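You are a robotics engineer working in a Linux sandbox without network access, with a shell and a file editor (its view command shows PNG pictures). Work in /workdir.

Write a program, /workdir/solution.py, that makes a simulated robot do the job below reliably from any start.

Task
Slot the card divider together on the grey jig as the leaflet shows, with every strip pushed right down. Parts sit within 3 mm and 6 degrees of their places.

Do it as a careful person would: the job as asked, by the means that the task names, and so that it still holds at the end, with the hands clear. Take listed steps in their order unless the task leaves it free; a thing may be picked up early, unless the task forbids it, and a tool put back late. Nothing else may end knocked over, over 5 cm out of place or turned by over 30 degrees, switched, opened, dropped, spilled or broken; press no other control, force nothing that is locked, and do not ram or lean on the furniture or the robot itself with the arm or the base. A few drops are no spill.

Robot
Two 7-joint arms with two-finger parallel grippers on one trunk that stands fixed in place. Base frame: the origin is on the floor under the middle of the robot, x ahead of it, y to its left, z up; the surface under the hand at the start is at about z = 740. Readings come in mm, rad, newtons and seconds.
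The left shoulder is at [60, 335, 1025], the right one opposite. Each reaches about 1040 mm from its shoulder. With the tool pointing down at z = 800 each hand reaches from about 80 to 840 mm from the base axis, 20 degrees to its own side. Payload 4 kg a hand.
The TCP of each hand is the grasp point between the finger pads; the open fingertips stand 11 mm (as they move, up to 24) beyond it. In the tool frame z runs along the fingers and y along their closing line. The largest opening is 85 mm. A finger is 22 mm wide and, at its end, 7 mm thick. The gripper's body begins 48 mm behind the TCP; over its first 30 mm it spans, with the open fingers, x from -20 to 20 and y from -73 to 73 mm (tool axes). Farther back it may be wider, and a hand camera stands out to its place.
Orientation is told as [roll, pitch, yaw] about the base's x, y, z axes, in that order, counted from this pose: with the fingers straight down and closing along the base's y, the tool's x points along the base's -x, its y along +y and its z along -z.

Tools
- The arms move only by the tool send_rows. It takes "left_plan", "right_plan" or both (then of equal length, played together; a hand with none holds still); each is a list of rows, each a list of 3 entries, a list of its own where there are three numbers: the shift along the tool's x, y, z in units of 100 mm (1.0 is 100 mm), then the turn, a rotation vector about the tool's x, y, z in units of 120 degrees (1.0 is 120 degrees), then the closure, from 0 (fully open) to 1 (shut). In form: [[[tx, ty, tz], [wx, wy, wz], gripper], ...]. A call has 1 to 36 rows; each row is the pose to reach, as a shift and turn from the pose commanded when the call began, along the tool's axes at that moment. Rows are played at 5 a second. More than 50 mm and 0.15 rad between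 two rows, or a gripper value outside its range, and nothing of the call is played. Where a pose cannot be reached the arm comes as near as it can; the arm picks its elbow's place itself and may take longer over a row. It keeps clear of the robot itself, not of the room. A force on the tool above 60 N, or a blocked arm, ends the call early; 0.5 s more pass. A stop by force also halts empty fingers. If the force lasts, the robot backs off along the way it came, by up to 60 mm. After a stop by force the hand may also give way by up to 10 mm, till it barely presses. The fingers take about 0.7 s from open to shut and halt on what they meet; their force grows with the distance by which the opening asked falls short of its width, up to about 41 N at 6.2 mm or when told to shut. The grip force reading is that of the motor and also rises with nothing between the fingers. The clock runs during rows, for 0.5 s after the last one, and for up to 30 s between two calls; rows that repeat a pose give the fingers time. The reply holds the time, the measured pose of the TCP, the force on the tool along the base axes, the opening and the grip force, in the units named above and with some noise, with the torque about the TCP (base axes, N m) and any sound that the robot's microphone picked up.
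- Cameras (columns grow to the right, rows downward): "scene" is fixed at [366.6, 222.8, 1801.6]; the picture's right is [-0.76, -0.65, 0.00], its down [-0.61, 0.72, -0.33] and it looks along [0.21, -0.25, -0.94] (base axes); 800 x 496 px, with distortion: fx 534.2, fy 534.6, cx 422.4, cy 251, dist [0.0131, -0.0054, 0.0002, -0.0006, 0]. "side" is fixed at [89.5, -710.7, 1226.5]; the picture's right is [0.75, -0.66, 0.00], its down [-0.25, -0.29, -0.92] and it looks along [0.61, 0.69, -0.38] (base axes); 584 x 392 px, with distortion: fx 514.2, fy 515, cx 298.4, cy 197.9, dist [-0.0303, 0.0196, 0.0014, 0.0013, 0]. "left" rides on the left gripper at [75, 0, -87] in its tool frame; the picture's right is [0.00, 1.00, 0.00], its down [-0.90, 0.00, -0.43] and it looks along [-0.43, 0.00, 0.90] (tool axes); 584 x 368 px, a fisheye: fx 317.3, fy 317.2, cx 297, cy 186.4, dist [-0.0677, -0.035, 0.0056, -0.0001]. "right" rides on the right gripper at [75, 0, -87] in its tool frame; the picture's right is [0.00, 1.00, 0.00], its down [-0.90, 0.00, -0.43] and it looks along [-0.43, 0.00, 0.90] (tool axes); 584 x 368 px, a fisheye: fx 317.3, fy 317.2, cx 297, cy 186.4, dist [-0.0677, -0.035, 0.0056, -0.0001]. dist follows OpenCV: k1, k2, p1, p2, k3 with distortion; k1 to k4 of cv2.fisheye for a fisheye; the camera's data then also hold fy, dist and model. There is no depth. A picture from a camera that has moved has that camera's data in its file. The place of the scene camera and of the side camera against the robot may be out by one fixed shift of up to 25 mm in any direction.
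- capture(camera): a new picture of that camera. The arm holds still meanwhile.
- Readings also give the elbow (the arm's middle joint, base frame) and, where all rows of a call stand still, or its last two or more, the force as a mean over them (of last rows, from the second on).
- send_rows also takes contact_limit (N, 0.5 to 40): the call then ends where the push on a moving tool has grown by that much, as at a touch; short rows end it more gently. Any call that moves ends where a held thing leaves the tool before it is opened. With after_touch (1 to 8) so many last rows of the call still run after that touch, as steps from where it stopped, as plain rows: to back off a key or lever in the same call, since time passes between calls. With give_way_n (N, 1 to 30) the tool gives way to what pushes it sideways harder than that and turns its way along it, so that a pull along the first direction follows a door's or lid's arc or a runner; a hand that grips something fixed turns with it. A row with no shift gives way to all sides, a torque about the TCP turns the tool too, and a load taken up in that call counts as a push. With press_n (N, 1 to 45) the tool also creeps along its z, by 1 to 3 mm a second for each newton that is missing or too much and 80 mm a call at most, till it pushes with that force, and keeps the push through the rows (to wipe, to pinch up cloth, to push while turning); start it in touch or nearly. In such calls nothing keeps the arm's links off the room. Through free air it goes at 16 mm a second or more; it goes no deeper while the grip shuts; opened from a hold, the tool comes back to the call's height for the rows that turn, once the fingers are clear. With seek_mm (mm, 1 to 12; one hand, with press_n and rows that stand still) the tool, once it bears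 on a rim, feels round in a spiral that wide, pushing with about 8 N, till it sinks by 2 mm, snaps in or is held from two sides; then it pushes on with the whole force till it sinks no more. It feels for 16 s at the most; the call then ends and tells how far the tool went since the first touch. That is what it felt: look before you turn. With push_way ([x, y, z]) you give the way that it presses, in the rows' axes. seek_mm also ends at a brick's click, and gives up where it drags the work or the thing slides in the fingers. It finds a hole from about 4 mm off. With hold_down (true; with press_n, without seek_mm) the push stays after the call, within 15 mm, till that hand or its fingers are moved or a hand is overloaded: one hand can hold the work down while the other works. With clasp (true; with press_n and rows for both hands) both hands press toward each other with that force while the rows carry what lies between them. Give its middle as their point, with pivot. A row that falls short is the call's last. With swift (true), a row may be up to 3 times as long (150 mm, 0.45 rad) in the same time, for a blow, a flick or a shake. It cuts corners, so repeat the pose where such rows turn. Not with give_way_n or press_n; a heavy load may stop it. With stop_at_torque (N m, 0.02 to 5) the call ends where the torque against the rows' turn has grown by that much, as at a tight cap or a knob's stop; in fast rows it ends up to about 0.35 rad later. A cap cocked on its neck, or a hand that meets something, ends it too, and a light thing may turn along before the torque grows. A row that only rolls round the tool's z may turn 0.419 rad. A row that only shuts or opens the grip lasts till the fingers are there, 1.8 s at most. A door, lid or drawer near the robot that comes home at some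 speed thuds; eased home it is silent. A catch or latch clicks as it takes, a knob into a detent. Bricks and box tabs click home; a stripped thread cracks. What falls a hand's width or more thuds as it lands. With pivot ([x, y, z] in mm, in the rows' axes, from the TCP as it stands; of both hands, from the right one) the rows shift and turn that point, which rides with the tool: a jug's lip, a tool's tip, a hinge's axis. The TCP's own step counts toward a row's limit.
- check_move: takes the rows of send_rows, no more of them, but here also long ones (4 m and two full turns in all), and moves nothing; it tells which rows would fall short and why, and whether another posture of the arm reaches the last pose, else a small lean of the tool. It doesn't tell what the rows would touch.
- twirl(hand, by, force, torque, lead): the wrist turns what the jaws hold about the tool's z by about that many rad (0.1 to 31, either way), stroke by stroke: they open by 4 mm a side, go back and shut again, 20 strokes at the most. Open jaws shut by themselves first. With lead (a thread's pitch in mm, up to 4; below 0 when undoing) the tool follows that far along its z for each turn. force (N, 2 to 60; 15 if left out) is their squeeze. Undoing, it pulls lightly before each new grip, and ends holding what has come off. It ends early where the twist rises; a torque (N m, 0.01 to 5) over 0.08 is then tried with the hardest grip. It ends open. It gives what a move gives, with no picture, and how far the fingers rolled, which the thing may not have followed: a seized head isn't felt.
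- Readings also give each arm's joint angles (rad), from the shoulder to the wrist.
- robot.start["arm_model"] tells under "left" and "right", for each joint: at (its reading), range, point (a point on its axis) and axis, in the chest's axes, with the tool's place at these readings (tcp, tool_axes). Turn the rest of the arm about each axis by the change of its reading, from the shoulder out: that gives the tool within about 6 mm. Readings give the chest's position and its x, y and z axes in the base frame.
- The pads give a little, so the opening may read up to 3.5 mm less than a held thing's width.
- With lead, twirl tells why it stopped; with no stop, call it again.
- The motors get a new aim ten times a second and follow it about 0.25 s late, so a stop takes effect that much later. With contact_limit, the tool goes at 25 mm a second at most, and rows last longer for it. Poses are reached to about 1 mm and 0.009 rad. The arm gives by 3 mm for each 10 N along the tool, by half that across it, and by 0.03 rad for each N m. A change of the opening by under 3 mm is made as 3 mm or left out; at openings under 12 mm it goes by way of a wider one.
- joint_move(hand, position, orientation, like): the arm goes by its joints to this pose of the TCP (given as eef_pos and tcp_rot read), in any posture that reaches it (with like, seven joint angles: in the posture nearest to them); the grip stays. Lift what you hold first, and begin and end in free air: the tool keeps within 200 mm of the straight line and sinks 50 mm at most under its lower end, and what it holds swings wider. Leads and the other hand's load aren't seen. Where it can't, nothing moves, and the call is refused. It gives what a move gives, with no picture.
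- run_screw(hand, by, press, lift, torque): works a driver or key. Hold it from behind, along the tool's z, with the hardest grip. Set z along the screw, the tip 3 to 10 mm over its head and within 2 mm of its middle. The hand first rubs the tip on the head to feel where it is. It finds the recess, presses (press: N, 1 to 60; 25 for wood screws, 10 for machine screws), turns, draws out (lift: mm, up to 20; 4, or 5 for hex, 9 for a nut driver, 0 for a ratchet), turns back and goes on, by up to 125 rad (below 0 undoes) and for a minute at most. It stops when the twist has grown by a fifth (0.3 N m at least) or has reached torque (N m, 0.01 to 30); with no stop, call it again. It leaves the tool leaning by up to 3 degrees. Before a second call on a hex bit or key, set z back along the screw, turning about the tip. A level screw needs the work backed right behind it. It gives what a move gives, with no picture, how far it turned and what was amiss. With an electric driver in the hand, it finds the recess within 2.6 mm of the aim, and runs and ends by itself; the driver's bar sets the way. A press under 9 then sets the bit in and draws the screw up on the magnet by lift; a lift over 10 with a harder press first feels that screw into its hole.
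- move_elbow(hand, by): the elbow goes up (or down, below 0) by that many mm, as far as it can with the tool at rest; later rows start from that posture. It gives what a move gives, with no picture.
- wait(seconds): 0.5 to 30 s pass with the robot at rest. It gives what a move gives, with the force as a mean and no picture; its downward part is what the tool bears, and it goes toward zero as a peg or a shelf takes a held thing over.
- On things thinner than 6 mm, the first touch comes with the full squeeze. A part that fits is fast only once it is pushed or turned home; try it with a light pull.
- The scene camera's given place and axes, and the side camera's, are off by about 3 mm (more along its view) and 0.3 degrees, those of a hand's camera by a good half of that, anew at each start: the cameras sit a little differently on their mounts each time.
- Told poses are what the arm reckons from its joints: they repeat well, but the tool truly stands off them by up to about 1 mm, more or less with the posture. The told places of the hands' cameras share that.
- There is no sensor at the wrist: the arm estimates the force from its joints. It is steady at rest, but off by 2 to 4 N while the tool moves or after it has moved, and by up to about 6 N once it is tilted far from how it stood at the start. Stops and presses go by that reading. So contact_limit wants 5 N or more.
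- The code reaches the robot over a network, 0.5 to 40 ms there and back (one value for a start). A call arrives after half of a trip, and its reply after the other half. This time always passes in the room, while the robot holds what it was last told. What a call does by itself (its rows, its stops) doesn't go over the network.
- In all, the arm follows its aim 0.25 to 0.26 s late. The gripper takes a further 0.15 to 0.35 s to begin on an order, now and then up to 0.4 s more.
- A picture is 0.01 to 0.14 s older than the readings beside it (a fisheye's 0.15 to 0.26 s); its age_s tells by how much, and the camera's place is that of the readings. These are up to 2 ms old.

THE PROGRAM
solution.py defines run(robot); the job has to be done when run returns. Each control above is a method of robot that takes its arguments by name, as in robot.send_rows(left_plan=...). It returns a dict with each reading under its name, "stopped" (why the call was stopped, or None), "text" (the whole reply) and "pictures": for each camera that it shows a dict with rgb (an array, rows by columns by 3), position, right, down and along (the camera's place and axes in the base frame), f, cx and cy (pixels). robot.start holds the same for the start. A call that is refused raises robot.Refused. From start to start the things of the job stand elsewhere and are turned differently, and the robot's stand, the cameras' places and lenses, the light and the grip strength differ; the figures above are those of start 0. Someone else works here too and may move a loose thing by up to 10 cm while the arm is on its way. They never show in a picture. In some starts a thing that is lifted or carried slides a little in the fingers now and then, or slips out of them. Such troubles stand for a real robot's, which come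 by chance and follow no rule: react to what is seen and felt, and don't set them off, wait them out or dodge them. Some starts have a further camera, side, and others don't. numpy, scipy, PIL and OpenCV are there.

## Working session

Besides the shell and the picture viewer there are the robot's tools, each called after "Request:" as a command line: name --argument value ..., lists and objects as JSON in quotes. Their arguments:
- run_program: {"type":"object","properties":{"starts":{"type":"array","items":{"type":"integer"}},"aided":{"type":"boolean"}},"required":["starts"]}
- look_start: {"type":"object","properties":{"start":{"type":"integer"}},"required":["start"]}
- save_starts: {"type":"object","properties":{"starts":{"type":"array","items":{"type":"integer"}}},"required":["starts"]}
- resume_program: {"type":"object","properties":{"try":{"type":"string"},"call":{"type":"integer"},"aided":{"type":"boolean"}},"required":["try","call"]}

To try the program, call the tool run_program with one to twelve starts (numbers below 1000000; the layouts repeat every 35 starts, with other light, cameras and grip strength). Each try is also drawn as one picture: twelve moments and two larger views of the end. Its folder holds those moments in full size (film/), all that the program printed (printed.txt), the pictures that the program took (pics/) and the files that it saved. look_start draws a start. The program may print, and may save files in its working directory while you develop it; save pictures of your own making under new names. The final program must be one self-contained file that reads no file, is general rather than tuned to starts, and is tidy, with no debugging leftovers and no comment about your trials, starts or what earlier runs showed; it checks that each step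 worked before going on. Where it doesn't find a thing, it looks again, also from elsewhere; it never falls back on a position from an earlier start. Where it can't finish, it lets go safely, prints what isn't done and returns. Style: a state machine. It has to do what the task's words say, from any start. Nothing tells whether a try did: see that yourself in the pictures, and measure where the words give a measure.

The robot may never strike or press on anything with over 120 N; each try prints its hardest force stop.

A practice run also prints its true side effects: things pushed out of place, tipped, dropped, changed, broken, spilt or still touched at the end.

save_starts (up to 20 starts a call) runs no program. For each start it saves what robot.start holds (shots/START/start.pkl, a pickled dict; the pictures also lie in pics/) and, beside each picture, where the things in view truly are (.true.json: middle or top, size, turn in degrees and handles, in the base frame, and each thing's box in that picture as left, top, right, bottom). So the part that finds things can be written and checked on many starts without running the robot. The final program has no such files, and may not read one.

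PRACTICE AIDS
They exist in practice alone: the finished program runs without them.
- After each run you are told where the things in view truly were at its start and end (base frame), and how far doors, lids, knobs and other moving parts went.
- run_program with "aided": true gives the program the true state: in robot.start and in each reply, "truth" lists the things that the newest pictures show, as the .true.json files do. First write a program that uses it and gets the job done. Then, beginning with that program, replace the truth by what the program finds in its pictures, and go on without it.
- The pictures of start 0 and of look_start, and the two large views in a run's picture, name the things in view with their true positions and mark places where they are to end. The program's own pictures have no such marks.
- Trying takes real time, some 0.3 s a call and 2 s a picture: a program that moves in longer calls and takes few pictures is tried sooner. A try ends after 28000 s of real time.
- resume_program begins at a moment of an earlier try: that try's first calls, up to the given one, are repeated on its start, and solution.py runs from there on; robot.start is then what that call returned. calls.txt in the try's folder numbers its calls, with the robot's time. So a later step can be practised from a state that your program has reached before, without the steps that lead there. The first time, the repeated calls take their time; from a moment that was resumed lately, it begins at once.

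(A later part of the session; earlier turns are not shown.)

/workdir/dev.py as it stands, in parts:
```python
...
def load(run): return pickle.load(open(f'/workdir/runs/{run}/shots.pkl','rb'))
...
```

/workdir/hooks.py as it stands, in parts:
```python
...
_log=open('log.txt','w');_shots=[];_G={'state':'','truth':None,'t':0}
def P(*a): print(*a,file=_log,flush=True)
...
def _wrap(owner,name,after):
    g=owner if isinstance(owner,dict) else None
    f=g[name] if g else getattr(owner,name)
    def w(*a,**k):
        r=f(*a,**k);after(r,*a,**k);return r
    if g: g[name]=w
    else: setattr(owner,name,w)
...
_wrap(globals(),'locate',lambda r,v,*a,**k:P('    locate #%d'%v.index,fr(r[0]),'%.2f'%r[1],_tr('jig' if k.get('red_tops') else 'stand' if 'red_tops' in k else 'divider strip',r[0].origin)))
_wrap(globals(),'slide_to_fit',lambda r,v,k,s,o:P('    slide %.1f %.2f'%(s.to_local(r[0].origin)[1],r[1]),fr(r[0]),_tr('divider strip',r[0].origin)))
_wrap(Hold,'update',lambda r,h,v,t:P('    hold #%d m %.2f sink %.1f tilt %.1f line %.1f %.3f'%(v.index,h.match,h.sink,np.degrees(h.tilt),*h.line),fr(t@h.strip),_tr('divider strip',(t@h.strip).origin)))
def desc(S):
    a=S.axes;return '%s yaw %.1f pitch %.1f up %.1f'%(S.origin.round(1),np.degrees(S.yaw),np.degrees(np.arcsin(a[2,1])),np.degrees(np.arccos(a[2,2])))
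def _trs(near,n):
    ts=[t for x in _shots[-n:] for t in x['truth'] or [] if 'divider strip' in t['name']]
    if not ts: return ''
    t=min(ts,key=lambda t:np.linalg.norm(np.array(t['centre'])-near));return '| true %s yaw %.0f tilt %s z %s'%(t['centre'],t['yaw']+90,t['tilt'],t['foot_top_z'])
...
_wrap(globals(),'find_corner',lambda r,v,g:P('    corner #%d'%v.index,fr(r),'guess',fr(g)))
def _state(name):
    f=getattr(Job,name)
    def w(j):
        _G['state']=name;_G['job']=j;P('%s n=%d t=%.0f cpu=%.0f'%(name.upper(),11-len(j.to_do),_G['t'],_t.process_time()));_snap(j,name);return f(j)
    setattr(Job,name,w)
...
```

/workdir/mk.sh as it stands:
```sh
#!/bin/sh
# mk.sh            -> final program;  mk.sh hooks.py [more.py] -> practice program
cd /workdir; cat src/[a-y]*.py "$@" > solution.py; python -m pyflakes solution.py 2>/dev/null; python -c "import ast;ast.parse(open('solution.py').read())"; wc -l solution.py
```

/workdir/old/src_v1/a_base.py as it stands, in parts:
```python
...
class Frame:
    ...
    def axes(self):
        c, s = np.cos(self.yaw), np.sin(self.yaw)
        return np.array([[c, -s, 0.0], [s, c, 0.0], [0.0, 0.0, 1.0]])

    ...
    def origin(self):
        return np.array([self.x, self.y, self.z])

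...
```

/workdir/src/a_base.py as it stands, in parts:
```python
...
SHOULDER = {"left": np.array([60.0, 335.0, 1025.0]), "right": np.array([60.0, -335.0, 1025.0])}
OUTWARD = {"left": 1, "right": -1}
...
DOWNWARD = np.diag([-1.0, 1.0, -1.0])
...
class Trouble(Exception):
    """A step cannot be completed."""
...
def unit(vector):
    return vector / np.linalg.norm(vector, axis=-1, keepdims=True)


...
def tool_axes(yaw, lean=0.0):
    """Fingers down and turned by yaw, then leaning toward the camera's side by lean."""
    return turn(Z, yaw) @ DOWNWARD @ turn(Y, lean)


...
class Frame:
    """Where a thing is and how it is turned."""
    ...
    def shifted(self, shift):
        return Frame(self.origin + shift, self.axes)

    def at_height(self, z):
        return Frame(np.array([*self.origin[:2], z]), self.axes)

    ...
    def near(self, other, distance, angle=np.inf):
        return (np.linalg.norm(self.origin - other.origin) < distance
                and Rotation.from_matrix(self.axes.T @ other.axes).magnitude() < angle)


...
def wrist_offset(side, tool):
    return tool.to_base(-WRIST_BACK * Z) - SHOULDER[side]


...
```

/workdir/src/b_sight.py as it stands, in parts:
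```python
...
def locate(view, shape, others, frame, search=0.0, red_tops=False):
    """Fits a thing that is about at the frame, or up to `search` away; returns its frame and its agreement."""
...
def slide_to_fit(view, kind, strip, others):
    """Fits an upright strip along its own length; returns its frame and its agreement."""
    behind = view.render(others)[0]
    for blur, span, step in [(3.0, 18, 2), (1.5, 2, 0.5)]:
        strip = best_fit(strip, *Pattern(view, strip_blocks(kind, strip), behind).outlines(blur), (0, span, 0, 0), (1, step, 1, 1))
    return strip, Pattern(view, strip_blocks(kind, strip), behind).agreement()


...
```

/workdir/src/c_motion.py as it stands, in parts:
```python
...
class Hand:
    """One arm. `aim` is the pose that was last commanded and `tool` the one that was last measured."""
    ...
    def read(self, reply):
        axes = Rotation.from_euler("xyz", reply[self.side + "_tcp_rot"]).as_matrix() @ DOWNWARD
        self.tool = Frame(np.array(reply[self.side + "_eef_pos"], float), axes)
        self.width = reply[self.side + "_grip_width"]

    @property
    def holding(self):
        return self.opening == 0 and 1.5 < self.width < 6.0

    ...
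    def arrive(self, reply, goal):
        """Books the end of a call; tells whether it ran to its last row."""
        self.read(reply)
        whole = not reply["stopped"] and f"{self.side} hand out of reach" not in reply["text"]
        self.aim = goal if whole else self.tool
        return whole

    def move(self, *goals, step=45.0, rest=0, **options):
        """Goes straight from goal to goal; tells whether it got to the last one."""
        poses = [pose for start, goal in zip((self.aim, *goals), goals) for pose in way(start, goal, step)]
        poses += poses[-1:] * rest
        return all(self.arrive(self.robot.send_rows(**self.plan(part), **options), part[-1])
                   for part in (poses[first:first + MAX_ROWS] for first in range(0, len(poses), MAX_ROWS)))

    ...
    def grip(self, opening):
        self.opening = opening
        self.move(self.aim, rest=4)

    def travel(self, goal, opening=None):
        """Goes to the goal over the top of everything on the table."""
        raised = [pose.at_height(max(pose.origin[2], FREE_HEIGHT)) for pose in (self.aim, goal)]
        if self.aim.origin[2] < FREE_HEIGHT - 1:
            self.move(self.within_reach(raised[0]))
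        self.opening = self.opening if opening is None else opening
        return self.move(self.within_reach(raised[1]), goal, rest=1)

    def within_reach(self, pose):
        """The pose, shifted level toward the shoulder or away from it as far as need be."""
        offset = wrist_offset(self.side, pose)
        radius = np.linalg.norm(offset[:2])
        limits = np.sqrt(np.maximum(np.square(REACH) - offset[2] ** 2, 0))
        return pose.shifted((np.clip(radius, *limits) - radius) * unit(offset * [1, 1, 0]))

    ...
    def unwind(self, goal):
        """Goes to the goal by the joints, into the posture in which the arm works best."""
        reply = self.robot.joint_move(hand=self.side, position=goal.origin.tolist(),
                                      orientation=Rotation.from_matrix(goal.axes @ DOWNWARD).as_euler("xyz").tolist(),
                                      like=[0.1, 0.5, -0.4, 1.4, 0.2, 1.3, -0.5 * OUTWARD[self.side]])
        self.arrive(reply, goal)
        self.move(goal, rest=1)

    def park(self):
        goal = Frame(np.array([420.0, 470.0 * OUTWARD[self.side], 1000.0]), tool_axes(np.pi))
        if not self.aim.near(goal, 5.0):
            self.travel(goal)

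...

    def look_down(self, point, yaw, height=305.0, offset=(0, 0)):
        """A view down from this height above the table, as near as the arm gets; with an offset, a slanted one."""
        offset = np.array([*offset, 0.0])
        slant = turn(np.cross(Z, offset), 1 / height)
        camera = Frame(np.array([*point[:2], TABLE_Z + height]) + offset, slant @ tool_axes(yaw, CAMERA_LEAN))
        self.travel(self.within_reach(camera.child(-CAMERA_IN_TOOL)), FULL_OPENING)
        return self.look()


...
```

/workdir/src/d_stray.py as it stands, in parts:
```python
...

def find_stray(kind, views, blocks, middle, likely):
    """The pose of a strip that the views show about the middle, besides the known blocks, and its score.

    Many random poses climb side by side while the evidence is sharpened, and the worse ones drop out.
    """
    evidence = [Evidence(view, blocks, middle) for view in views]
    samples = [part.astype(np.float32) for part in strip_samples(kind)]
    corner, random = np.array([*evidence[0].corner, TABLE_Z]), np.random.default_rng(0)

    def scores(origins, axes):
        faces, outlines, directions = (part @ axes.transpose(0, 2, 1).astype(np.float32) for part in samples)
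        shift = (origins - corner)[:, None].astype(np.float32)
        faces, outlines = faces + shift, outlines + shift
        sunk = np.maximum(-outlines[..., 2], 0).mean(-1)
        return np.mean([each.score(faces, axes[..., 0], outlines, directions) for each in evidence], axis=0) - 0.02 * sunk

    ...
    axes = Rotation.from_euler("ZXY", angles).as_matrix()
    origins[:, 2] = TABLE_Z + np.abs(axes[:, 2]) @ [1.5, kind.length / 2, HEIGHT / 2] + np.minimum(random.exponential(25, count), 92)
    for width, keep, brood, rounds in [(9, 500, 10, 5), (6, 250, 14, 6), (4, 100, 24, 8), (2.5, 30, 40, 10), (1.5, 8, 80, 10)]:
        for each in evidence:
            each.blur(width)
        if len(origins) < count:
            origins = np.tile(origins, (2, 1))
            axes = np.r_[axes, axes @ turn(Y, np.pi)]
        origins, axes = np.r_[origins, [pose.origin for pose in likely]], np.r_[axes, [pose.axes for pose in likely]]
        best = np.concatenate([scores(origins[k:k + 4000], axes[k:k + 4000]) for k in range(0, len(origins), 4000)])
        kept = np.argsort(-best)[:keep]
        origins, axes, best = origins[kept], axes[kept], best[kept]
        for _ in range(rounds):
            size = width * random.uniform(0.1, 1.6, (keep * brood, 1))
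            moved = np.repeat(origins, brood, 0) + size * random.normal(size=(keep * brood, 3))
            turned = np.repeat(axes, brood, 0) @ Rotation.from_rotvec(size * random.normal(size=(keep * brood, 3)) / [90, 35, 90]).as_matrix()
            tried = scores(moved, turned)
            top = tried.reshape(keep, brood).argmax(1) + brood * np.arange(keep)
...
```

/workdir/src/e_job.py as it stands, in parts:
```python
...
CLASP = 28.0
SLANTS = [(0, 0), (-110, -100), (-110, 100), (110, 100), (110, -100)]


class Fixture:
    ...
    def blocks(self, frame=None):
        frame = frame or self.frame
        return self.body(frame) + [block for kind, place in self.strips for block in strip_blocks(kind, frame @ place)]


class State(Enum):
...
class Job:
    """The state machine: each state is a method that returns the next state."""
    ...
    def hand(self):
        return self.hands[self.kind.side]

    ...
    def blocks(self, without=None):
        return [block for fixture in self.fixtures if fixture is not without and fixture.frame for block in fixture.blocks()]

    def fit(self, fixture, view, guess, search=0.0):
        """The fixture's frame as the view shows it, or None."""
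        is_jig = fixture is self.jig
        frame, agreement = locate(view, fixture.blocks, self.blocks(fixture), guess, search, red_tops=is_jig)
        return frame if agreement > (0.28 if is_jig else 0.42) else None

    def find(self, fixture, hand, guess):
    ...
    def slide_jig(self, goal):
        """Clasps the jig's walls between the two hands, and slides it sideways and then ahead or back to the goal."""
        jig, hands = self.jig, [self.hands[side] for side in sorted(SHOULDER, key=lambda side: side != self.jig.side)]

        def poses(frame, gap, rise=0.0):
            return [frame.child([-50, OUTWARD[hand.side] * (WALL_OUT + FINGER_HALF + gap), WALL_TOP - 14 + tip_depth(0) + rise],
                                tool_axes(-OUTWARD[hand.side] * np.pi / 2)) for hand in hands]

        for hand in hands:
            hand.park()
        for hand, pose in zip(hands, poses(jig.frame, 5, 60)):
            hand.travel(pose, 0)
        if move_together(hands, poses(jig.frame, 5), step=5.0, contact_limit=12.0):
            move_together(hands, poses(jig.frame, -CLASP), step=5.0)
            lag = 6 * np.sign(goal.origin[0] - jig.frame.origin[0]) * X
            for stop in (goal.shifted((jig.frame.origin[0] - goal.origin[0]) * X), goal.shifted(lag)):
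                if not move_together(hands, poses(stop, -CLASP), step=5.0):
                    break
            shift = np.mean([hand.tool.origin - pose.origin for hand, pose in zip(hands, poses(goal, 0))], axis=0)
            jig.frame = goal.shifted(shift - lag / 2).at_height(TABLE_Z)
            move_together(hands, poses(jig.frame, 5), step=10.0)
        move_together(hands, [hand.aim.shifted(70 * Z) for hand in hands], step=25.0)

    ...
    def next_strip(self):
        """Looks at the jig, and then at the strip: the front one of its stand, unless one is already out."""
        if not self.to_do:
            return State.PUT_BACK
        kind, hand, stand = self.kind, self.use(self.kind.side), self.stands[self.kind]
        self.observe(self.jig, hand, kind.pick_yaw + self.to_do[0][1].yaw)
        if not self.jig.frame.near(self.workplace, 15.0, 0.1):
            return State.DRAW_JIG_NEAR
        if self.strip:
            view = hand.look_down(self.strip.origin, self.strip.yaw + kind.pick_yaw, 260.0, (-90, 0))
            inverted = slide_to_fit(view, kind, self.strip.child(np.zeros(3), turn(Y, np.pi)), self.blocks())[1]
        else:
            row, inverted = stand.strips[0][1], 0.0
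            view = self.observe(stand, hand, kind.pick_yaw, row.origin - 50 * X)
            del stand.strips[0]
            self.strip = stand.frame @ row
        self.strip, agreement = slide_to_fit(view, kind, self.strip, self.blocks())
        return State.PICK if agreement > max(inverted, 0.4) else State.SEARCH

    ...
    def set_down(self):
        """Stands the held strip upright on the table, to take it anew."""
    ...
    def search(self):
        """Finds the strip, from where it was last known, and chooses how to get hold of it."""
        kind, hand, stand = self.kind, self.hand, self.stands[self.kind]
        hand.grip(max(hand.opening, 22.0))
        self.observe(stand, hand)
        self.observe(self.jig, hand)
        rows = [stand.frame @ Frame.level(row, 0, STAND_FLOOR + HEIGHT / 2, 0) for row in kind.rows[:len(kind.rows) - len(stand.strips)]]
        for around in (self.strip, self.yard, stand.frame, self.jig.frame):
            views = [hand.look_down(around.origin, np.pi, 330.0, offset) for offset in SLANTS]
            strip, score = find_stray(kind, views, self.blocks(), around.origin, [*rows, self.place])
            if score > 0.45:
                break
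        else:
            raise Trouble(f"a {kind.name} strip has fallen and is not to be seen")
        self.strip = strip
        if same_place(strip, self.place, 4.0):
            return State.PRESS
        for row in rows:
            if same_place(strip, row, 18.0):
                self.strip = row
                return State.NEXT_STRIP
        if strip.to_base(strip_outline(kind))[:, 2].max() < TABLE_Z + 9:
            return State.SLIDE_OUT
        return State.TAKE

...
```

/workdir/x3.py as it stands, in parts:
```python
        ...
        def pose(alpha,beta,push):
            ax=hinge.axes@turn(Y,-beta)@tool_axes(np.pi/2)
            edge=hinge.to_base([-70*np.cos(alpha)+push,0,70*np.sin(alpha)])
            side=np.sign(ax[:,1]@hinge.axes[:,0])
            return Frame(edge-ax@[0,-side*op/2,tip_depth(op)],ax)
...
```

Request:
resume_program --try "023_start208" --call 74

```text
start 208: the program ran to its end; ended at 186 s after 2 calls; force stops 0; side effects: none; picture: runs/024_start208/film.png
truly, at the start (base frame, mm): divider jig middle [628.0, 16.0, 763.0], turned -90.0 degrees; long divider strip middle [557.0, 360.0, 781.0], turned -96.0 degrees; long divider strip middle [595.0, 356.0, 781.0], turned -96.0 degrees; long divider strip middle [633.0, 352.0, 781.0], turned -96.0 degrees; long divider strip middle [671.0, 348.0, 781.0], turned -96.0 degrees; long divider strip middle [708.0, 344.0, 781.0], turned -96.0 degrees; short divider strip middle [533.0, -275.0, 781.0], turned -90.0 degrees; short divider strip middle [571.0, -275.0, 781.0], turned -90.0 degrees; short divider strip middle [609.0, -275.0, 781.0], turned -90.0 degrees; short divider strip middle [647.0, -275.0, 781.0], turned -90.0 degrees; short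 divider strip middle [685.0, -275.0, 781.0], turned -90.0 degrees; short divider strip middle [723.0, -275.0, 781.0], turned -90.0 degrees; short strip stand middle [628.0, -275.0, 755.0], turned -90.0 degrees; long strip stand middle [633.0, 352.0, 755.0], turned -96.0 degrees
truly, at the end (base frame, mm): divider jig middle [503.0, 16.0, 763.0], turned -90.0 degrees; long divider strip middle [382.0, 381.0, 775.0], turned -90.0 degrees; long divider strip middle [595.0, 356.0, 781.0], turned -96.0 degrees; long divider strip middle [633.0, 352.0, 781.0], turned -96.0 degrees; long divider strip middle [670.0, 348.0, 781.0], turned -96.0 degrees; long divider strip middle [708.0, 344.0, 781.0], turned -96.0 degrees; short divider strip middle [533.0, -275.0, 781.0], turned -90.0 degrees; short divider strip middle [571.0, -275.0, 781.0], turned -90.0 degrees; short divider strip middle [609.0, -275.0, 781.0], turned -90.0 degrees; short divider strip middle [647.0, -275.0, 781.0], turned -90.0 degrees; short divider strip middle [685.0, -275.0, 781.0], turned -90.0 degrees; short divider strip middle [723.0, -275.0, 781.0], turned -90.0 degrees; divider leaflet middle [873.0, 10.0, 873.0], turned -89.0 degrees; short strip stand middle [628.0, -275.0, 755.0], turned -90.0 degrees; long strip stand middle [633.0, 352.0, 755.0], turned -96.0 degrees
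wrist [ 437. -159.  187.] elbow [ 164. -304.  246.] aside -229 [1.101, 0.93, 1.454, 1.698, 1.813, -1.609, -1.07] 181.4 [500.   44.8 932.4] None
wrist [ 437. -158.  187.] elbow [ 176. -128.  362.] aside -60 [0.635, 0.529, 0.449, 1.681, 2.353, -1.002, -1.403] 184.1 [500.3  45.  932.8] None
time_s: 184.1
left_eef_pos: [500.3, 45.0, 932.8]
left_tcp_rot: [0.0, 0.44, 1.597]
left_contact_force: [-1.2, -2.1, 3.7]
left_moment: [0.34, -0.12, 0.03]
left_grip_width: 85.2
left_gripper_force: 0.0
l
wrist [ 437. -159.  187.] elbow [192. -75. 367.] aside -5 [0.374, 0.508, 0.056, 1.67, 2.566, -0.888, -1.573] 185.6 [500.3  45.2 932.6] None
```

```bash
cd /workdir && tail -60 runs/023_start208/log.txt | cut -c1-200 | head -50; sed -n 55,85p runs/023_start208/calls.txt | cut -c1-160
```

```text
    locate #32 (503.5 15.5 740.2 | 0.11) 0.60 true [503.0, 16.0, 763.0] yaw 0.0 tilt 0 z [740.0, 786.0]
DRAW_JIG_NEAR n=0 t=489 cpu=45
    stop l left hand out of reach, approached as far as  at [442.  267.  942.1] goal [453.21 169.89 856.24] F [0.6 0.4 0.7] w 0.0
    stop l left hand out of reach, approached as far as  at [441.2 266.9 940.2] goal [453.21 169.89 796.24] F [1.  0.2 1.5] w 0.0
    stop l left hand out of reach, approached as far as  at [440.2 268.2 952.6] goal [ 441.2  266.9 1010.2] F [ 1.3 -0.6  1.6] w 0.0
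NEXT_STRIP n=0 t=502 cpu=45
    locate #33 (503.8 16.0 739.8 | 0.07) 0.57 true [503.0, 16.0, 763.0] yaw 0.0 tilt 0 z [740.0, 786.0]
DRAW_JIG_NEAR n=0 t=511 cpu=46
    stop l left hand out of reach, approached as far as  at [442.1 267.7 941.7] goal [453.64 170.43 856.24] F [ 0.9 -1.4  2.2] w 0.0
    stop l left hand out of reach, approached as far as  at [441.3 267.  940.4] goal [453.64 170.43 796.24] F [ 1.7 -1.5  3.5] w 0.0
    stop l left hand out of reach, approached as far as  at [440.3 268.4 952.7] goal [ 441.3  267.  1010.4] F [ 0.3 -3.6  1.1] w 0.0
NEXT_STRIP n=0 t=524 cpu=46
    locate #34 (502.9 15.7 740.2 | 0.07) 0.58 true [503.0, 16.0, 763.0] yaw 0.0 tilt 0 z [740.0, 786.0]
DRAW_JIG_NEAR n=0 t=533 cpu=47
    stop l left hand out of reach, approached as far as  at [442.  266.9 942.7] goal [452.7  170.18 856.24] F [-0.1 -0.8  3.4] w 0.0
    stop l left hand out of reach, approached as far as  at [441.5 266.9 940.2] goal [452.7  170.18 796.24] F [-0.3 -1.4  3.7] w 0.0
    stop l left hand out of reach, approached as far as  at [440.4 267.9 952.8] goal [ 441.5  266.9 1010.2] F [-1.2 -1.4  2.2] w 0.0
NEXT_STRIP n=0 t=546 cpu=47
    locate #35 (503.8 15.7 740.2 | 0.06) 0.58 true [503.0, 16.0, 763.0] yaw 0.0 tilt 0 z [740.0, 786.0]
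DRAW_JIG_NEAR n=0 t=555 cpu=48
    stop l left hand out of reach, approached as far as  at [442.4 267.7 942.1] goal [453.6  170.19 856.24] F [-0.3 -0.7  5.1] w 0.0
    stop l left hand out of reach, approached as far as  at [441.5 267.2 940. ] goal [453.6  170.19 796.24] F [ 0.2 -0.9  5.3] w 0.0
    stop l left hand out of reach, approached as far as  at [440.4 268.8 952.8] goal [ 441.5  267.2 1010. ] F [ 0.  -0.2  2.6] w 0.0
NEXT_STRIP n=0 t=568 cpu=48
    locate #36 (503.1 15.5 740.2 | 0.06) 0.58 true [503.0, 16.0, 763.0] yaw 0.0 tilt 0 z [740.0, 786.0]
DRAW_JIG_NEAR n=0 t=577 cpu=49
    stop l left hand out of reach, approached as far as  at [441.9 267.6 942.3] goal [452.91 169.94 856.24] F [ 1.4 -0.3  1.5] w 0.0
    stop l left hand out of reach, approached as far as  at [441.  266.8 940.5] goal [452.91 169.94 796.24] F [1.4 0.3 2.3] w 0.0
    stop l left hand out of reach, approached as far as  at [439.9 268.1 952.4] goal [ 441.   266.8 1010.5] F [ 1.4 -1.4  2.6] w 0.0
NEXT_STRIP n=0 t=589 cpu=50
    locate #37 (503.8 15.5 739.8 | 0.10) 0.55 true [503.0, 16.0, 763.0] yaw 0.0 tilt 0 z [740.0, 786.0]
DRAW_JIG_NEAR n=0 t=599 cpu=51
    stop l left hand out of reach, approached as far as  at [442.2 267.1 942.6] goal [453.56 169.91 856.24] F [-0.4  0.5  4.8] w 0.0
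    stop l left hand out of reach, approached as far as  at [441.1 267.4 940.1] goal [453.56 169.91 796.24] F [-0.4 -0.6  5.3] w 0.0
    stop l left hand out of reach, approached as far as  at [440.7 268.2 953.2] goal [ 441.1  267.4 1010.1] F [ 0.1 -1.   2. ] w 0.0
NEXT_STRIP n=0 t=612 cpu=51
    locate #38 (503.2 15.5 739.8 | 0.04) 0.55 true [503.0, 16.0, 763.0] yaw 0.0 tilt 0 z [740.0, 786.0]
DRAW_JIG_NEAR n=0 t=621 cpu=52
    stop l left hand out of reach, approached as far as  at [442.  266.4 942.1] goal [453.09 169.96 856.24] F [ 0.2 -2.2  3.1] w 0.0
    stop l left hand out of reach, approached as far as  at [441.4 266.8 940.1] goal [453.09 169.96 796.24] F [ 1.5 -2.5  3.5] w 0.0
    stop l left hand out of reach, approached as far as  at [440.3 267.6 953. ] goal [ 441.4  266.8 1010.1] F [ 1.4 -2.1  2.4] w 0.0
NEXT_STRIP n=0 t=634 cpu=52
    locate #39 (503.6 15.5 740.2 | 0.04) 0.58 true [503.0, 16.0, 763.0] yaw 0.0 tilt 0 z [740.0, 786.0]
DRAW_JIG_NEAR n=0 t=643 cpu=53
    stop l left hand out of reach, approached as far as  at [442.1 267.7 941.6] goal [453.55 169.96 856.24] F [ 0.2 -1.6  2.4] w 0.0
    stop l left hand out of reach, approached as far as  at [441.6 266.9 939.7] goal [453.55 169.96 796.24] F [-0.7 -1.8  2.7] w 0.0
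    stop l left hand out of reach, approached as far as  at [440.2 268.6 952.9] goal [ 441.6  266.9 1009.7] F [-1.7 -3.2  3.7] w 0.0
NEXT_STRIP n=0 t=656 cpu=53
    locate #40 (504.1 15.6 739.8 | 0.11) 0.55 true [503.0, 16.0, 763.0] yaw 0.0 tilt 0 z [740.0, 786.0]
DRAW_JIG_NEAR n=0 t=665 cpu=54
55 141.4 s send_rows
56 141.4 s capture
57 144.8 s send_rows
58 144.8 s capture
59 147.2 s send_rows
60 147.2 s capture
61 157.6 s send_rows
62 159.8 s send_rows
63 162.0 s send_rows
64 164.3 s send_rows
65 166.8 s send_rows
66 171.7 s send_rows
67 172.6 s send_rows
68 173.5 s send_rows
69 174.4 s send_rows
70 176.3 s send_rows
71 177.8 s send_rows
72 178.9 s send_rows
73 181.4 s send_rows
74 181.4 s capture
75 186.5 s send_rows
76 188.8 s send_rows
77 192.4 s send_rows
78 193.1 s send_rows
79 193.8 s send_rows
80 194.7 s send_rows
81 198.1 s send_rows
82 203.4 s send_rows
83 203.4 s capture
84 208.4 s send_rows
85 210.8 s send_rows
```

```bash
cd /workdir && python - <<'E'
import re
def sub(f,a,b,n=1):
    s=open(f).read();assert s.count(a)>=1,(f,a);open(f,'w').write(s.replace(a,b) if n==0 else s.replace(a,b,n))
f='src/c_motion.py'
sub(f,'''        self.width = reply[self.side + "_grip_width"]
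''','''        self.width = reply[self.side + "_grip_width"]
        elbow = np.array(reply[self.side + "_elbow"]) - SHOULDER[self.side]
        swing = elbow @ unit(np.cross(Z, wrist_offset(self.side, self.tool)))
        self.awkward = abs(swing) > 170 or reply[self.side + "_joint angles"][5] < 0
''')
sub(f,'''            self.move(self.within_reach(raised[0]))
        self.opening =''','''            self.move(self.within_reach(raised[0]))
        if self.awkward:
            neutral = Frame(np.array([520.0, 330.0 * OUTWARD[self.side], 1040.0]), tool_axes(np.pi))
            self.move(self.within_reach(self.aim.at_height(neutral.origin[2])), neutral)
            self.unwind(neutral)
        self.opening =''')
sub(f,'''    def look_down(self, point, yaw, height=305.0, offset=(0, 0)):''','''    def look_around(self, point):
        """Views of a point from above and from four sides; for those the tool stays nearly upright."""
        offsets = [(-110, -100), (110, -100), (110, 100), (-110, 100)]
        yaws = [np.pi + np.clip(np.arctan2(aside, ahead), -1.8, 1.8) for ahead, aside in offsets]
        slanted = [self.look_down(point, yaw, 330.0, offset) for yaw, offset in zip(yaws, offsets)]
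        return [self.look_down(point, 1.5 * np.pi if point[0] < 500 else np.pi, 330.0), *slanted]

    def look_down(self, point, yaw, height=305.0, offset=(0, 0)):''')
f='src/e_job.py'
sub(f,'SLANTS = [(0, 0), (-110, -100), (-110, 100), (110, 100), (110, -100)]\n','')
sub(f,'''        frame, agreement = locate(view, fixture.blocks, self.blocks(fixture), guess, search, red_tops=is_jig)
        return frame if agreement > (0.28 if is_jig else 0.42) else None
''','''        attempt = partial(locate, view, fixture.blocks, self.blocks(fixture), guess, red_tops=is_jig)
        frame, agreement = attempt(search)
        if agreement < 0.5 and not search:
            frame, agreement = max((frame, agreement), attempt(32.0), key=lambda fit: fit[1])
        return frame if agreement > (0.3 if is_jig else 0.42) else None
''')
sub(f,'''            lag = 6 * np.sign(goal.origin[0] - jig.frame.origin[0]) * X
''','''            pull = goal.origin[0] - jig.frame.origin[0]
            lag = (4 * np.sign(pull) + 0.06 * pull) * X
''')
sub(f,"jig.frame = goal.shifted(shift - lag / 2)","jig.frame = goal.shifted(shift - 0.8 * lag)")
sub(f,"self.jig.frame.near(self.workplace, 15.0, 0.1)","self.jig.frame.near(self.workplace.shifted(-8 * X), 22.0, 0.1)")
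sub(f,'''            views = [hand.look_down(around.origin, np.pi, 330.0, offset) for offset in SLANTS]
            strip, score = find_stray(kind, views, self.blocks(), around.origin, [*rows, self.place])
''','''            strip, score = find_strip(kind, hand.look_around(around.origin), self.blocks(), around.origin, [*rows, self.place])
''')
f='src/d_stray.py'
sub(f,"def find_stray(kind, views, blocks, middle, likely):","def find_stray(kind, views, blocks, middle):")
sub(f,"        origins, axes = np.r_[origins, [pose.origin for pose in likely]], np.r_[axes, [pose.axes for pose in likely]]\n","")
sub(f,"for each in evidence], axis=0) - 0.02 * sunk","for each in evidence], axis=0) - 0.02 * sunk - 0.05 * (axes[:, 2, 2] < -0.6)")
open(f,'a').write('''

def find_strip(kind, views, blocks, middle, places):
    """Like find_stray; but a strip that stands upright in one of the given places is known by its whole outline."""
    for place in places:
        if np.linalg.norm((place.origin - middle)[:2]) < 130:
            strip, agreement = sorted((slide_to_fit(view, kind, place, blocks) for view in views), key=lambda fit: fit[1])[len(views) // 2]
            if agreement > 0.5:
                return strip, agreement
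    return find_stray(kind, views, blocks, middle)
''')
f='hooks.py'
sub(f,"def _state(name):","_wrap(Hand,'unwind',lambda r,h,g:P('    unwind',h.side,h.awkward))\ndef _state(name):")
sub(f,"_wrap(globals(),'slide_to_fit',lambda r,v,k,s,o:P(","_wrap(globals(),'find_strip',lambda r,k,v,*a:P('    strip #%d-%d %.2f'%(v[1].index,v[0].index,r[1]),desc(r[0]),_trs(r[0].origin,len(v))))\n_wrap(globals(),'slide_to_fit',lambda r,v,k,s,o:P('    sl %.2f'%r[1],end='') if 0 else _log.write(' %.2f'%r[1]) if _G['state']=='search' else P(")
s=open(f).read();s=re.sub(r"_wrap\(globals\(\),'find_stray'.*\n","",s);open(f,'w').write(s)
E
./mk.sh
```

```text
1270 solution.py
```

```bash
cd /workdir && cat > ed.py <<'E'
def sub(f,a,b,n=1):
    f=f if '.' in f else {'a':'src/a_base.py','b':'src/b_sight.py','c':'src/c_motion.py','d':'src/d_stray.py','t':'src/d_take.py','e':'src/e_job.py','h':'hooks.py'}[f]
    s=open(f).read();assert s.count(a)>=1,(f,a);open(f,'w').write(s.replace(a,b) if n==0 else s.replace(a,b,n))
E
python - <<'E'
from ed import sub
sub('e','''            self.visits[state] += 1
            if self.visits[state] > 25:
                raise Trouble(f"the step {state.name} keeps failing")
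            state = getattr(self, state.name.lower())()
''','''            self.visits[state] += 1
            try:
                if self.visits[state] > PATIENCE:
                    raise Trouble("it keeps failing")
                state = getattr(self, state.name.lower())()
            except (Trouble, self.robot.Refused) as trouble:
                print(f"The step {state.name} cannot be done: {trouble}.")
                state = State.DONE if self.visits[State.GIVE_UP] else State.GIVE_UP
''')
sub('e','CLASP = 28.0\n','CLASP = 28.0\nPATIENCE = 30\n')
sub('e','    PUT_BACK = auto()\n','    PUT_BACK = auto()\n    GIVE_UP = auto()\n')
sub('e','''

def run(robot):
    job = Job(robot)
    try:
        job.run()
    except (Trouble, robot.Refused) as trouble:
        print(f"Stopped, with {len(job.to_do)} strips not in place: {trouble}")
''','''
    def give_up(self):
        """Lays down what is still held, takes the hands away, and tidies up as far as that goes."""
        print(f"Not done: {len(self.to_do)} strips are not in their places.")
        if self.to_do and self.hand.holding and self.hold:
            self.set_down()
        for hand in self.hands.values():
            hand.grip(max(hand.opening, 22.0))
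            hand.park()
        return State.PUT_BACK if self.workplace else State.DONE


def run(robot):
    Job(robot).run()
''')
sub('c','''        reply = self.robot.joint_move(hand=self.side, position=goal.origin.tolist(),
                                      orientation=Rotation.from_matrix(goal.axes @ DOWNWARD).as_euler("xyz").tolist(),
                                      like=[0.1, 0.5, -0.4, 1.4, 0.2, 1.3, -0.5 * OUTWARD[self.side]])
        self.arrive(reply, goal)
''','''        orientation = Rotation.from_matrix(goal.axes @ DOWNWARD).as_euler("xyz").tolist()
        posture = [0.1, 0.5, -0.4, 1.4, 0.2, 1.3, -0.5 * OUTWARD[self.side]]
        with suppress(self.robot.Refused):
            self.arrive(self.robot.joint_move(hand=self.side, position=goal.origin.tolist(), orientation=orientation, like=posture), goal)
''')
sub('a','from dataclasses','from contextlib import suppress\nfrom dataclasses')
E
echo "CFG['drops']=lambda g:{0:[g.uniform(.35,.6)],5:[g.uniform(.3,.5)]}" > cfg.py; ./mk.sh hooks.py cfg.py
```

```text
1391 solution.py
```

Request:
run_program --starts '[208,211]' --aided true

```text
start 208: the program ran to its end; ended at 2124 s after 802 calls; force stops 0; side effects: none; picture: runs/025_start208/film.png
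truly, at the start (base frame, mm): divider jig middle [628.0, 16.0, 763.0], turned -90.0 degrees; long divider strip middle [557.0, 360.0, 781.0], turned -96.0 degrees; long divider strip middle [595.0, 356.0, 781.0], turned -96.0 degrees; long divider strip middle [633.0, 352.0, 781.0], turned -96.0 degrees; long divider strip middle [671.0, 348.0, 781.0], turned -96.0 degrees; long divider strip middle [708.0, 344.0, 781.0], turned -96.0 degrees; short divider strip middle [533.0, -275.0, 781.0], turned -90.0 degrees; short divider strip middle [571.0, -275.0, 781.0], turned -90.0 degrees; short divider strip middle [609.0, -275.0, 781.0], turned -90.0 degrees; short divider strip middle [647.0, -275.0, 781.0], turned -90.0 degrees; short divider strip middle [685.0, -275.0, 781.0], turned -90.0 degrees; short divider strip middle [723.0, -275.0, 781.0], turned -90.0 degrees; short strip stand middle [628.0, -275.0, 755.0], turned -90.0 degrees; long strip stand middle [633.0, 352.0, 755.0], turned -96.0 degrees
truly, at the end (base frame, mm): divider jig middle [623.0, 17.0, 763.0], turned -89.0 degrees; long divider strip middle [301.0, 574.0, 741.0], turned -50.0 degrees; long divider strip middle [595.0, 356.0, 781.0], turned -96.0 degrees; long divider strip middle [633.0, 352.0, 781.0], turned -96.0 degrees; long divider strip middle [670.0, 348.0, 781.0], turned -96.0 degrees; long divider strip middle [708.0, 344.0, 781.0], turned -96.0 degrees; short divider strip middle [533.0, -275.0, 781.0], turned -90.0 degrees; short divider strip middle [571.0, -275.0, 781.0], turned -90.0 degrees; short divider strip middle [609.0, -275.0, 781.0], turned -90.0 degrees; short divider strip middle [647.0, -275.0, 781.0], turned -90.0 degrees; short divider strip middle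 [685.0, -275.0, 781.0], turned -90.0 degrees; short divider strip middle [723.0, -275.0, 781.0], turned -90.0 degrees; long strip stand middle [633.0, 352.0, 755.0], turned -96.0 degrees; short strip stand middle [628.0, -275.0, 755.0], turned -90.0 degrees
The step SLIDE_OUT cannot be done: it keeps failing.
Not done: 11 strips are not in their places.

start 211: the program ran to its end; ended at 1176 s after 543 calls; force stops 0; side effects: none; picture: runs/025_start211/film.png
truly, at the start (base frame, mm): divider jig middle [628.0, 66.0, 763.0], turned -90.0 degrees; long divider strip middle [558.0, 372.0, 781.0], turned -93.0 degrees; long divider strip middle [595.0, 370.0, 781.0], turned -93.0 degrees; long divider strip middle [633.0, 368.0, 781.0], turned -93.0 degrees; long divider strip middle [671.0, 366.0, 781.0], turned -93.0 degrees; long divider strip middle [709.0, 364.0, 781.0], turned -93.0 degrees; short divider strip middle [533.0, -225.0, 781.0], turned -90.0 degrees; short divider strip middle [571.0, -225.0, 781.0], turned -90.0 degrees; short divider strip middle [609.0, -225.0, 781.0], turned -90.0 degrees; short divider strip middle [647.0, -225.0, 781.0], turned -90.0 degrees; short divider strip middle [685.0, -225.0, 781.0], turned -90.0 degrees; short divider strip middle [723.0, -225.0, 781.0], turned -90.0 degrees; short strip stand middle [628.0, -225.0, 755.0], turned -90.0 degrees; long strip stand middle [633.0, 368.0, 755.0], turned -93.0 degrees
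truly, at the end (base frame, mm): divider jig middle [632.0, 67.0, 763.0], turned -90.0 degrees; long divider strip middle [708.0, 68.0, 795.0], turned -90.0 degrees; long divider strip middle [670.0, 68.0, 795.0], turned -90.0 degrees; long divider strip middle [632.0, 68.0, 795.0], turned -90.0 degrees; long divider strip middle [594.0, 67.0, 795.0], turned -90.0 degrees; long divider strip middle [556.0, 67.0, 795.0], turned -90.0 degrees; short divider strip middle [631.0, 163.0, 795.0], turned 1.0 degrees; short divider strip middle [632.0, -27.0, 795.0], turned -180.0 degrees; short divider strip middle [631.0, 125.0, 795.0], turned -180.0 degrees; short divider strip middle [632.0, 87.0, 795.0], turned -180.0 degrees; short divider strip middle [632.0, 49.0, 795.0], turned -180.0 degrees; short divider strip middle [632.0, 11.0, 795.0], turned -180.0 degrees; long strip stand middle [625.0, 368.0, 755.0], turned -92.0 degrees; short strip stand middle [625.0, -225.0, 755.0], turned -90.0 degrees
```

```bash
cd /workdir && cut -c1-190 runs/025_start208/log.txt | sed -n 14,120p
```

```text
DRAW_JIG_NEAR n=0 t=67 cpu=11
NEXT_STRIP n=0 t=93 cpu=11
    locate #8 (486.3 15.1 739.5 | -0.17) 0.29 true [499.0, 15.0, 763.0] yaw 0.0 tilt 0 z [740.0, 786.0]
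    locate #8 (499.8 15.5 739.8 | -0.12) 0.59 true [499.0, 15.0, 763.0] yaw 0.0 tilt 0 z [740.0, 786.0]
DRAW_JIG_NEAR n=0 t=104 cpu=13
    unwind left False
NEXT_STRIP n=0 t=131 cpu=13
    locate #9 (484.9 15.5 739.0 | 0.23) 0.55 true [485.0, 16.0, 763.0] yaw 0.0 tilt 0 z [740.0, 786.0]
    unwind left False
    locate #10 (632.8 352.3 738.5 | -6.03) 0.69 true [633.0, 352.0, 755.0] yaw -6.0 tilt 0 z [740.0, 770.0]
    slide -0.9 0.68 (557.1 359.4 781.0 | -6.03) true [557.0, 360.0, 781.0] yaw -6.0 tilt 0 z [746.0, 816.0]
PICK n=0 t=154 cpu=15
CARRY n=0 t=161 cpu=15
  FORCED DROP 0 0.46 [557.7 101.6 882.9]
SEARCH n=0 t=164 cpu=15
    locate #12 (632.4 352.3 740.0 | -6.25) 0.72 true [633.0, 352.0, 755.0] yaw -6.0 tilt 0 z [740.0, 770.0]
    locate #13 (484.4 16.0 739.0 | 0.16) 0.53 true [485.0, 16.0, 763.0] yaw 0.0 tilt 0 z [740.0, 786.0]
 0.00 0.28 0.21 0.00 0.13    strip #14-18 0.64 [558.2 218.  804.6] yaw 176.4 pitch 13.3 up 13.3 | true [559.0, 218.0, 808.0] yaw -3 tilt 13 z [746.0, 870.0]
TAKE n=0 t=192 cpu=24
    pinch (array([-0.,  9., 40.]), 'op 17', 'tilt', array([-13.,  -1.,   0.]), 'head 87')
SET_DOWN n=0 t=209 cpu=24
    stop l  the force on the tool changed by as much as  at [383.4 373.  812.3] goal [382.39 372.85 785.  ] F [ 0.  -1.8  3.9] w 2.8
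NEXT_STRIP n=0 t=222 cpu=24
    locate #19 (485.7 16.0 739.8 | 0.22) 0.58 true [485.0, 16.0, 763.0] yaw 0.0 tilt 0 z [740.0, 786.0]
    slide 10.4 0.00 (382.4 392.8 775.0 | -0.00) true [421.0, 380.0, 741.0] yaw 0.0 tilt 90 z [740.0, 743.0]
    slide 8.2 0.00 (382.4 390.5 775.0 | -0.00) true [421.0, 380.0, 741.0] yaw 0.0 tilt 90 z [740.0, 743.0]
SEARCH n=0 t=230 cpu=26
    unwind left False
    locate #21 (632.4 352.3 740.0 | -6.25) 0.71 true [633.0, 352.0, 755.0] yaw -6.0 tilt 0 z [740.0, 770.0]
    locate #22 (484.5 15.5 739.0 | 0.39) 0.53 true [485.0, 16.0, 763.0] yaw 0.0 tilt 0 z [740.0, 786.0]
    unwind left False
    strip #23-27 1.02 [421.1 378.7 743. ] yaw -0.4 pitch 0.8 up 91.2 | true [421.0, 380.0, 741.0] yaw 0 tilt 90 z [740.0, 743.0]
SLIDE_OUT n=0 t=268 cpu=34
    corner #28 (254.4 590.9 740.0 | 134.28) guess (242.7 591.9 740.0 | 135.00)
    unwind left False
    locate #29 (420.5 380.1 744.2 | -0.40) 0.70 true [421.0, 380.0, 741.0] yaw 0.0 tilt 90 z [740.0, 743.0]
    locate #29 (420.9 380.2 743.0 | -0.68) 0.38 true [421.0, 380.0, 741.0] yaw 0.0 tilt 90 z [740.0, 743.0]
    drag [-0.  0.  0.] [-38.   2.   0.]
    stop l  the force on the tool changed by as much as  at [420.4 379.5 766.8] goal [420.49 380.11 755.74] F [0.8 0.8 3.7] w 0.0
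SLIDE_OUT n=0 t=300 cpu=38
    locate #30 (388.9 382.5 741.5 | -0.51) 0.68 true [390.0, 383.0, 741.0] yaw -1.0 tilt 90 z [740.0, 743.0]
    locate #30 (389.5 382.6 744.0 | -0.80) 0.39 true [390.0, 383.0, 741.0] yaw -1.0 tilt 90 z [740.0, 743.0]
    stop l  the force on the tool changed by as much as  at [389.2 382.8 753.3] goal [388.92 382.5  745.73] F [ 1.  -2.1  3.7] w 78.4
SLIDE_OUT n=0 t=315 cpu=40
    locate #31 (389.2 384.4 741.5 | 39.70) 0.69 true [389.0, 385.0, 741.0] yaw 40.0 tilt 90 z [740.0, 743.0]
    locate #31 (389.0 384.6 745.0 | 39.84) 0.39 true [389.0, 385.0, 741.0] yaw 40.0 tilt 90 z [740.0, 743.0]
    drag [ -0. -34.  -0.] [-90. 192.   0.]
    stop l  the force on the tool changed by as much as  at [410.7 358.  766.9] goal [410.84 358.35 755.74] F [ 0.8 -1.8  4.8] w 0.0
SLIDE_OUT n=0 t=343 cpu=49
    locate #32 (311.6 557.1 741.5 | 40.34) 0.68 true [311.0, 557.0, 741.0] yaw 40.0 tilt 90 z [740.0, 743.0]
    locate #32 (311.5 556.9 742.2 | 40.37) 0.39 true [311.0, 557.0, 741.0] yaw 40.0 tilt 90 z [740.0, 743.0]
    drag [-0.  0.  0.] [-12.  19.   0.]
    stop l  the force on the tool changed by as much as  at [311.4 557.8 766.9] goal [311.61 557.13 755.74] F [-0.8 -1.4  5.6] w 0.0
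SLIDE_OUT n=0 t=357 cpu=52
    locate #33 (301.0 574.5 741.5 | 39.91) 0.65 true [301.0, 574.0, 741.0] yaw 40.0 tilt 90 z [740.0, 743.0]
    locate #33 (300.6 574.6 744.2 | 40.19) 0.36 true [301.0, 574.0, 741.0] yaw 40.0 tilt 90 z [740.0, 743.0]
TAKE n=0 t=361 cpu=54
    pinch (array([-7., 86., 36.]), 'op 28', 'tilt', array([-39.,  46.,   0.]), 'head 130')
    stop l left hand out of reach, approached as far as  at [294.8 670.9 917.1] goal [297.38 682.97 766.12] F [ 0.5 -2.2  5.1] w 27.6
SEARCH n=0 t=373 cpu=58
    stop l left hand out of reach, approached as far as  at [298.3 685.4 779.5] goal [297.38 682.97 915.  ] F [ 1.8 -2.8  3.9] w 27.6
    locate #34 (633.1 352.3 740.0 | -6.25) 0.71 true [633.0, 352.0, 755.0] yaw -6.0 tilt 0 z [740.0, 770.0]
    locate #35 (484.6 15.1 739.0 | 0.21) 0.52 true [485.0, 16.0, 763.0] yaw 0.0 tilt 0 z [740.0, 786.0]
    unwind left False
    strip #36-40 1.07 [301.  573.6 741.9] yaw -139.6 pitch 0.3 up 89.5 | true [301.0, 574.0, 741.0] yaw 40 tilt 90 z [740.0, 743.0]
SLIDE_OUT n=0 t=413 cpu=66
    locate #41 (300.7 573.9 741.5 | -139.74) 0.66 true [301.0, 574.0, 741.0] yaw 40.0 tilt 90 z [740.0, 743.0]
    locate #41 (300.7 574.1 744.0 | -139.76) 0.37 true [301.0, 574.0, 741.0] yaw 40.0 tilt 90 z [740.0, 743.0]
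TAKE n=0 t=423 cpu=68
    pinch (array([  7., -86.,  36.]), 'op 28', 'tilt', array([-39.,  46.,   0.]), 'head 130')
    stop l left hand out of reach, approached as far as  at [294.2 670.4 917.1] goal [296.48 682.36 766.12] F [ 0.5 -3.1  3.6] w 27.6
SEARCH n=0 t=434 cpu=71
    stop l left hand out of reach, approached as far as  at [296.7 684.1 768.4] goal [296.48 682.36 915.  ] F [ 0.7 -3.2  2.3] w 27.6
    locate #42 (632.8 352.3 740.0 | -6.46) 0.69 true [633.0, 352.0, 755.0] yaw -6.0 tilt 0 z [740.0, 770.0]
    locate #43 (484.5 15.8 739.0 | 0.32) 0.54 true [485.0, 16.0, 763.0] yaw 0.0 tilt 0 z [740.0, 786.0]
    unwind left False
    strip #44-48 1.06 [300.6 574.1 742.1] yaw 40.4 pitch -0.2 up 89.8 | true [301.0, 574.0, 741.0] yaw 40 tilt 90 z [740.0, 743.0]
SLIDE_OUT n=0 t=473 cpu=79
    locate #49 (300.6 573.7 741.5 | 40.47) 0.67 true [301.0, 574.0, 741.0] yaw 40.0 tilt 90 z [740.0, 743.0]
    locate #49 (300.0 574.0 744.5 | 40.54) 0.37 true [301.0, 574.0, 741.0] yaw 40.0 tilt 90 z [740.0, 743.0]
TAKE n=0 t=483 cpu=81
    pinch (array([-7., 85., 36.]), 'op 28', 'tilt', array([-39.,  46.,   0.]), 'head 130')
    stop l left hand out of reach, approached as far as  at [293.3 670.7 916.9] goal [295.95 682.17 766.12] F [ 1.1 -0.6  3.5] w 27.6
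SEARCH n=0 t=496 cpu=86
    stop l left hand out of reach, approached as far as  at [296.5 683.  774.6] goal [295.95 682.17 915.  ] F [ 0.  -2.1  4.4] w 27.6
    locate #50 (632.4 352.3 740.0 | -6.25) 0.71 true [633.0, 352.0, 755.0] yaw -6.0 tilt 0 z [740.0, 770.0]
    locate #51 (484.6 15.2 739.0 | 0.37) 0.51 true [485.0, 16.0, 763.0] yaw 0.0 tilt 0 z [740.0, 786.0]
    unwind left False
    strip #52-56 1.06 [300.9 573.8 742.7] yaw 40.5 pitch -0.4 up 89.7 | true [301.0, 574.0, 741.0] yaw 40 tilt 90 z [740.0, 743.0]
SLIDE_OUT n=0 t=535 cpu=95
    locate #57 (301.1 574.2 741.5 | 40.24) 0.66 true [301.0, 574.0, 741.0] yaw 40.0 tilt 90 z [740.0, 743.0]
    locate #57 (300.7 574.0 743.5 | 40.33) 0.37 true [301.0, 574.0, 741.0] yaw 40.0 tilt 90 z [740.0, 743.0]
TAKE n=0 t=546 cpu=98
    pinch (array([-7., 95., 36.]), 'op 28', 'tilt', array([-39.,  46.,   0.]), 'head 130')
    stop l left hand out of reach, approached as far as  at [288.6 677.5 917.1] goal [290.72 689.86 766.12] F [ 2.7 -0.8  4.6] w 28.4
    stop l left hand out of reach, approached as far as  at [291.1 690.4 770.7] goal [290.72 689.86 766.12] F [-0.2 -1.1  3.9] w 28.4
SEARCH n=0 t=559 cpu=102
    stop l left hand out of reach, approached as far as  at [292.1 691.  785.8] goal [291.1 690.4 915. ] F [ 0.7 -1.2  3.4] w 28.4
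    locate #58 (632.4 352.3 740.0 | -6.25) 0.71 true [633.0, 352.0, 755.0] yaw -6.0 tilt 0 z [740.0, 770.0]
    locate #59 (484.3 15.5 739.0 | 0.27) 0.52 true [485.0, 16.0, 763.0] yaw 0.0 tilt 0 z [740.0, 786.0]
    unwind left False
    strip #60-64 1.07 [300.4 574.4 741.9] yaw -139.5 pitch 0.5 up 89.6 | true [301.0, 574.0, 741.0] yaw 40 tilt 90 z [740.0, 743.0]
SLIDE_OUT n=0 t=599 cpu=111
    locate #65 (300.7 574.0 741.5 | -139.16) 0.65 true [301.0, 574.0, 741.0] yaw 40.0 tilt 90 z [740.0, 743.0]
    locate #65 (300.7 574.1 744.0 | -139.63) 0.37 true [301.0, 574.0, 741.0] yaw 40.0 tilt 90 z [740.0, 743.0]
TAKE n=0 t=610 cpu=113
    pinch (array([  7., -85.,  36.]), 'op 28', 'tilt', array([-39.,  45.,   0.]), 'head 131')
```

```bash
cd /workdir && python - <<'E'
import pickle,numpy as np,cv2
from PIL import Image
s=pickle.load(open('shots/0/start.pkl','rb'))
for j in s['arm_model']['left']['joints'] if 'joints' in s['arm_model']['left'] else s['arm_model']['left'].items(): print(j)
ims=[Image.open(f'shots/{k}/pics/'+[f for f in sorted(__import__('os').listdir(f'shots/{k}/pics')) if f.endswith('scene.png')][0]).resize((640,400)) for k in (0,1,2,3)]
M=Image.new('RGB',(1280,800))
for i,im in enumerate(ims): M.paste(im,(640*(i%2),400*(i//2)))
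M.save('v/m.png')
E
```

```text
('at', [0.06824, 0.49532, -0.4674, 1.33396, 0.22096, 1.3638, 2.60787])
('range', [[-3.05433, 3.05433], [-2.19911, 2.19911], [-3.05433, 3.05433], [0.03491, 2.53073], [-3.05433, 3.05433], [-2.04204, 2.04204], [-3.05433, 3.05433]])
('point', [[60.0, 330.0, -128.4], [60.4, 335.4, 0.0], [160.6, 334.9, 185.1], [257.4, 322.6, 371.6], [430.3, 213.6, 330.0], [519.5, 160.8, 308.1], [519.3, 160.8, 140.7]])
('axis', [[0.0, 0.0, -1.0], [0.0682, 0.9977, 0.0], [0.4742, -0.0324, 0.8798], [0.4563, 0.8637, -0.2141], [0.8432, -0.4966, -0.2061], [0.5075, 0.8616, 0.0003], [-0.0004, 0.0005, -1.0]])
('slides', [False, False, False, False, False, False, False])
('tcp', [519.3, 160.8, -1.4])
('tool_axes', [[-1.0, -0.0014, 0.0004], [-0.0014, 1.0, 0.0005], [-0.0004, 0.0005, -1.0]])
```

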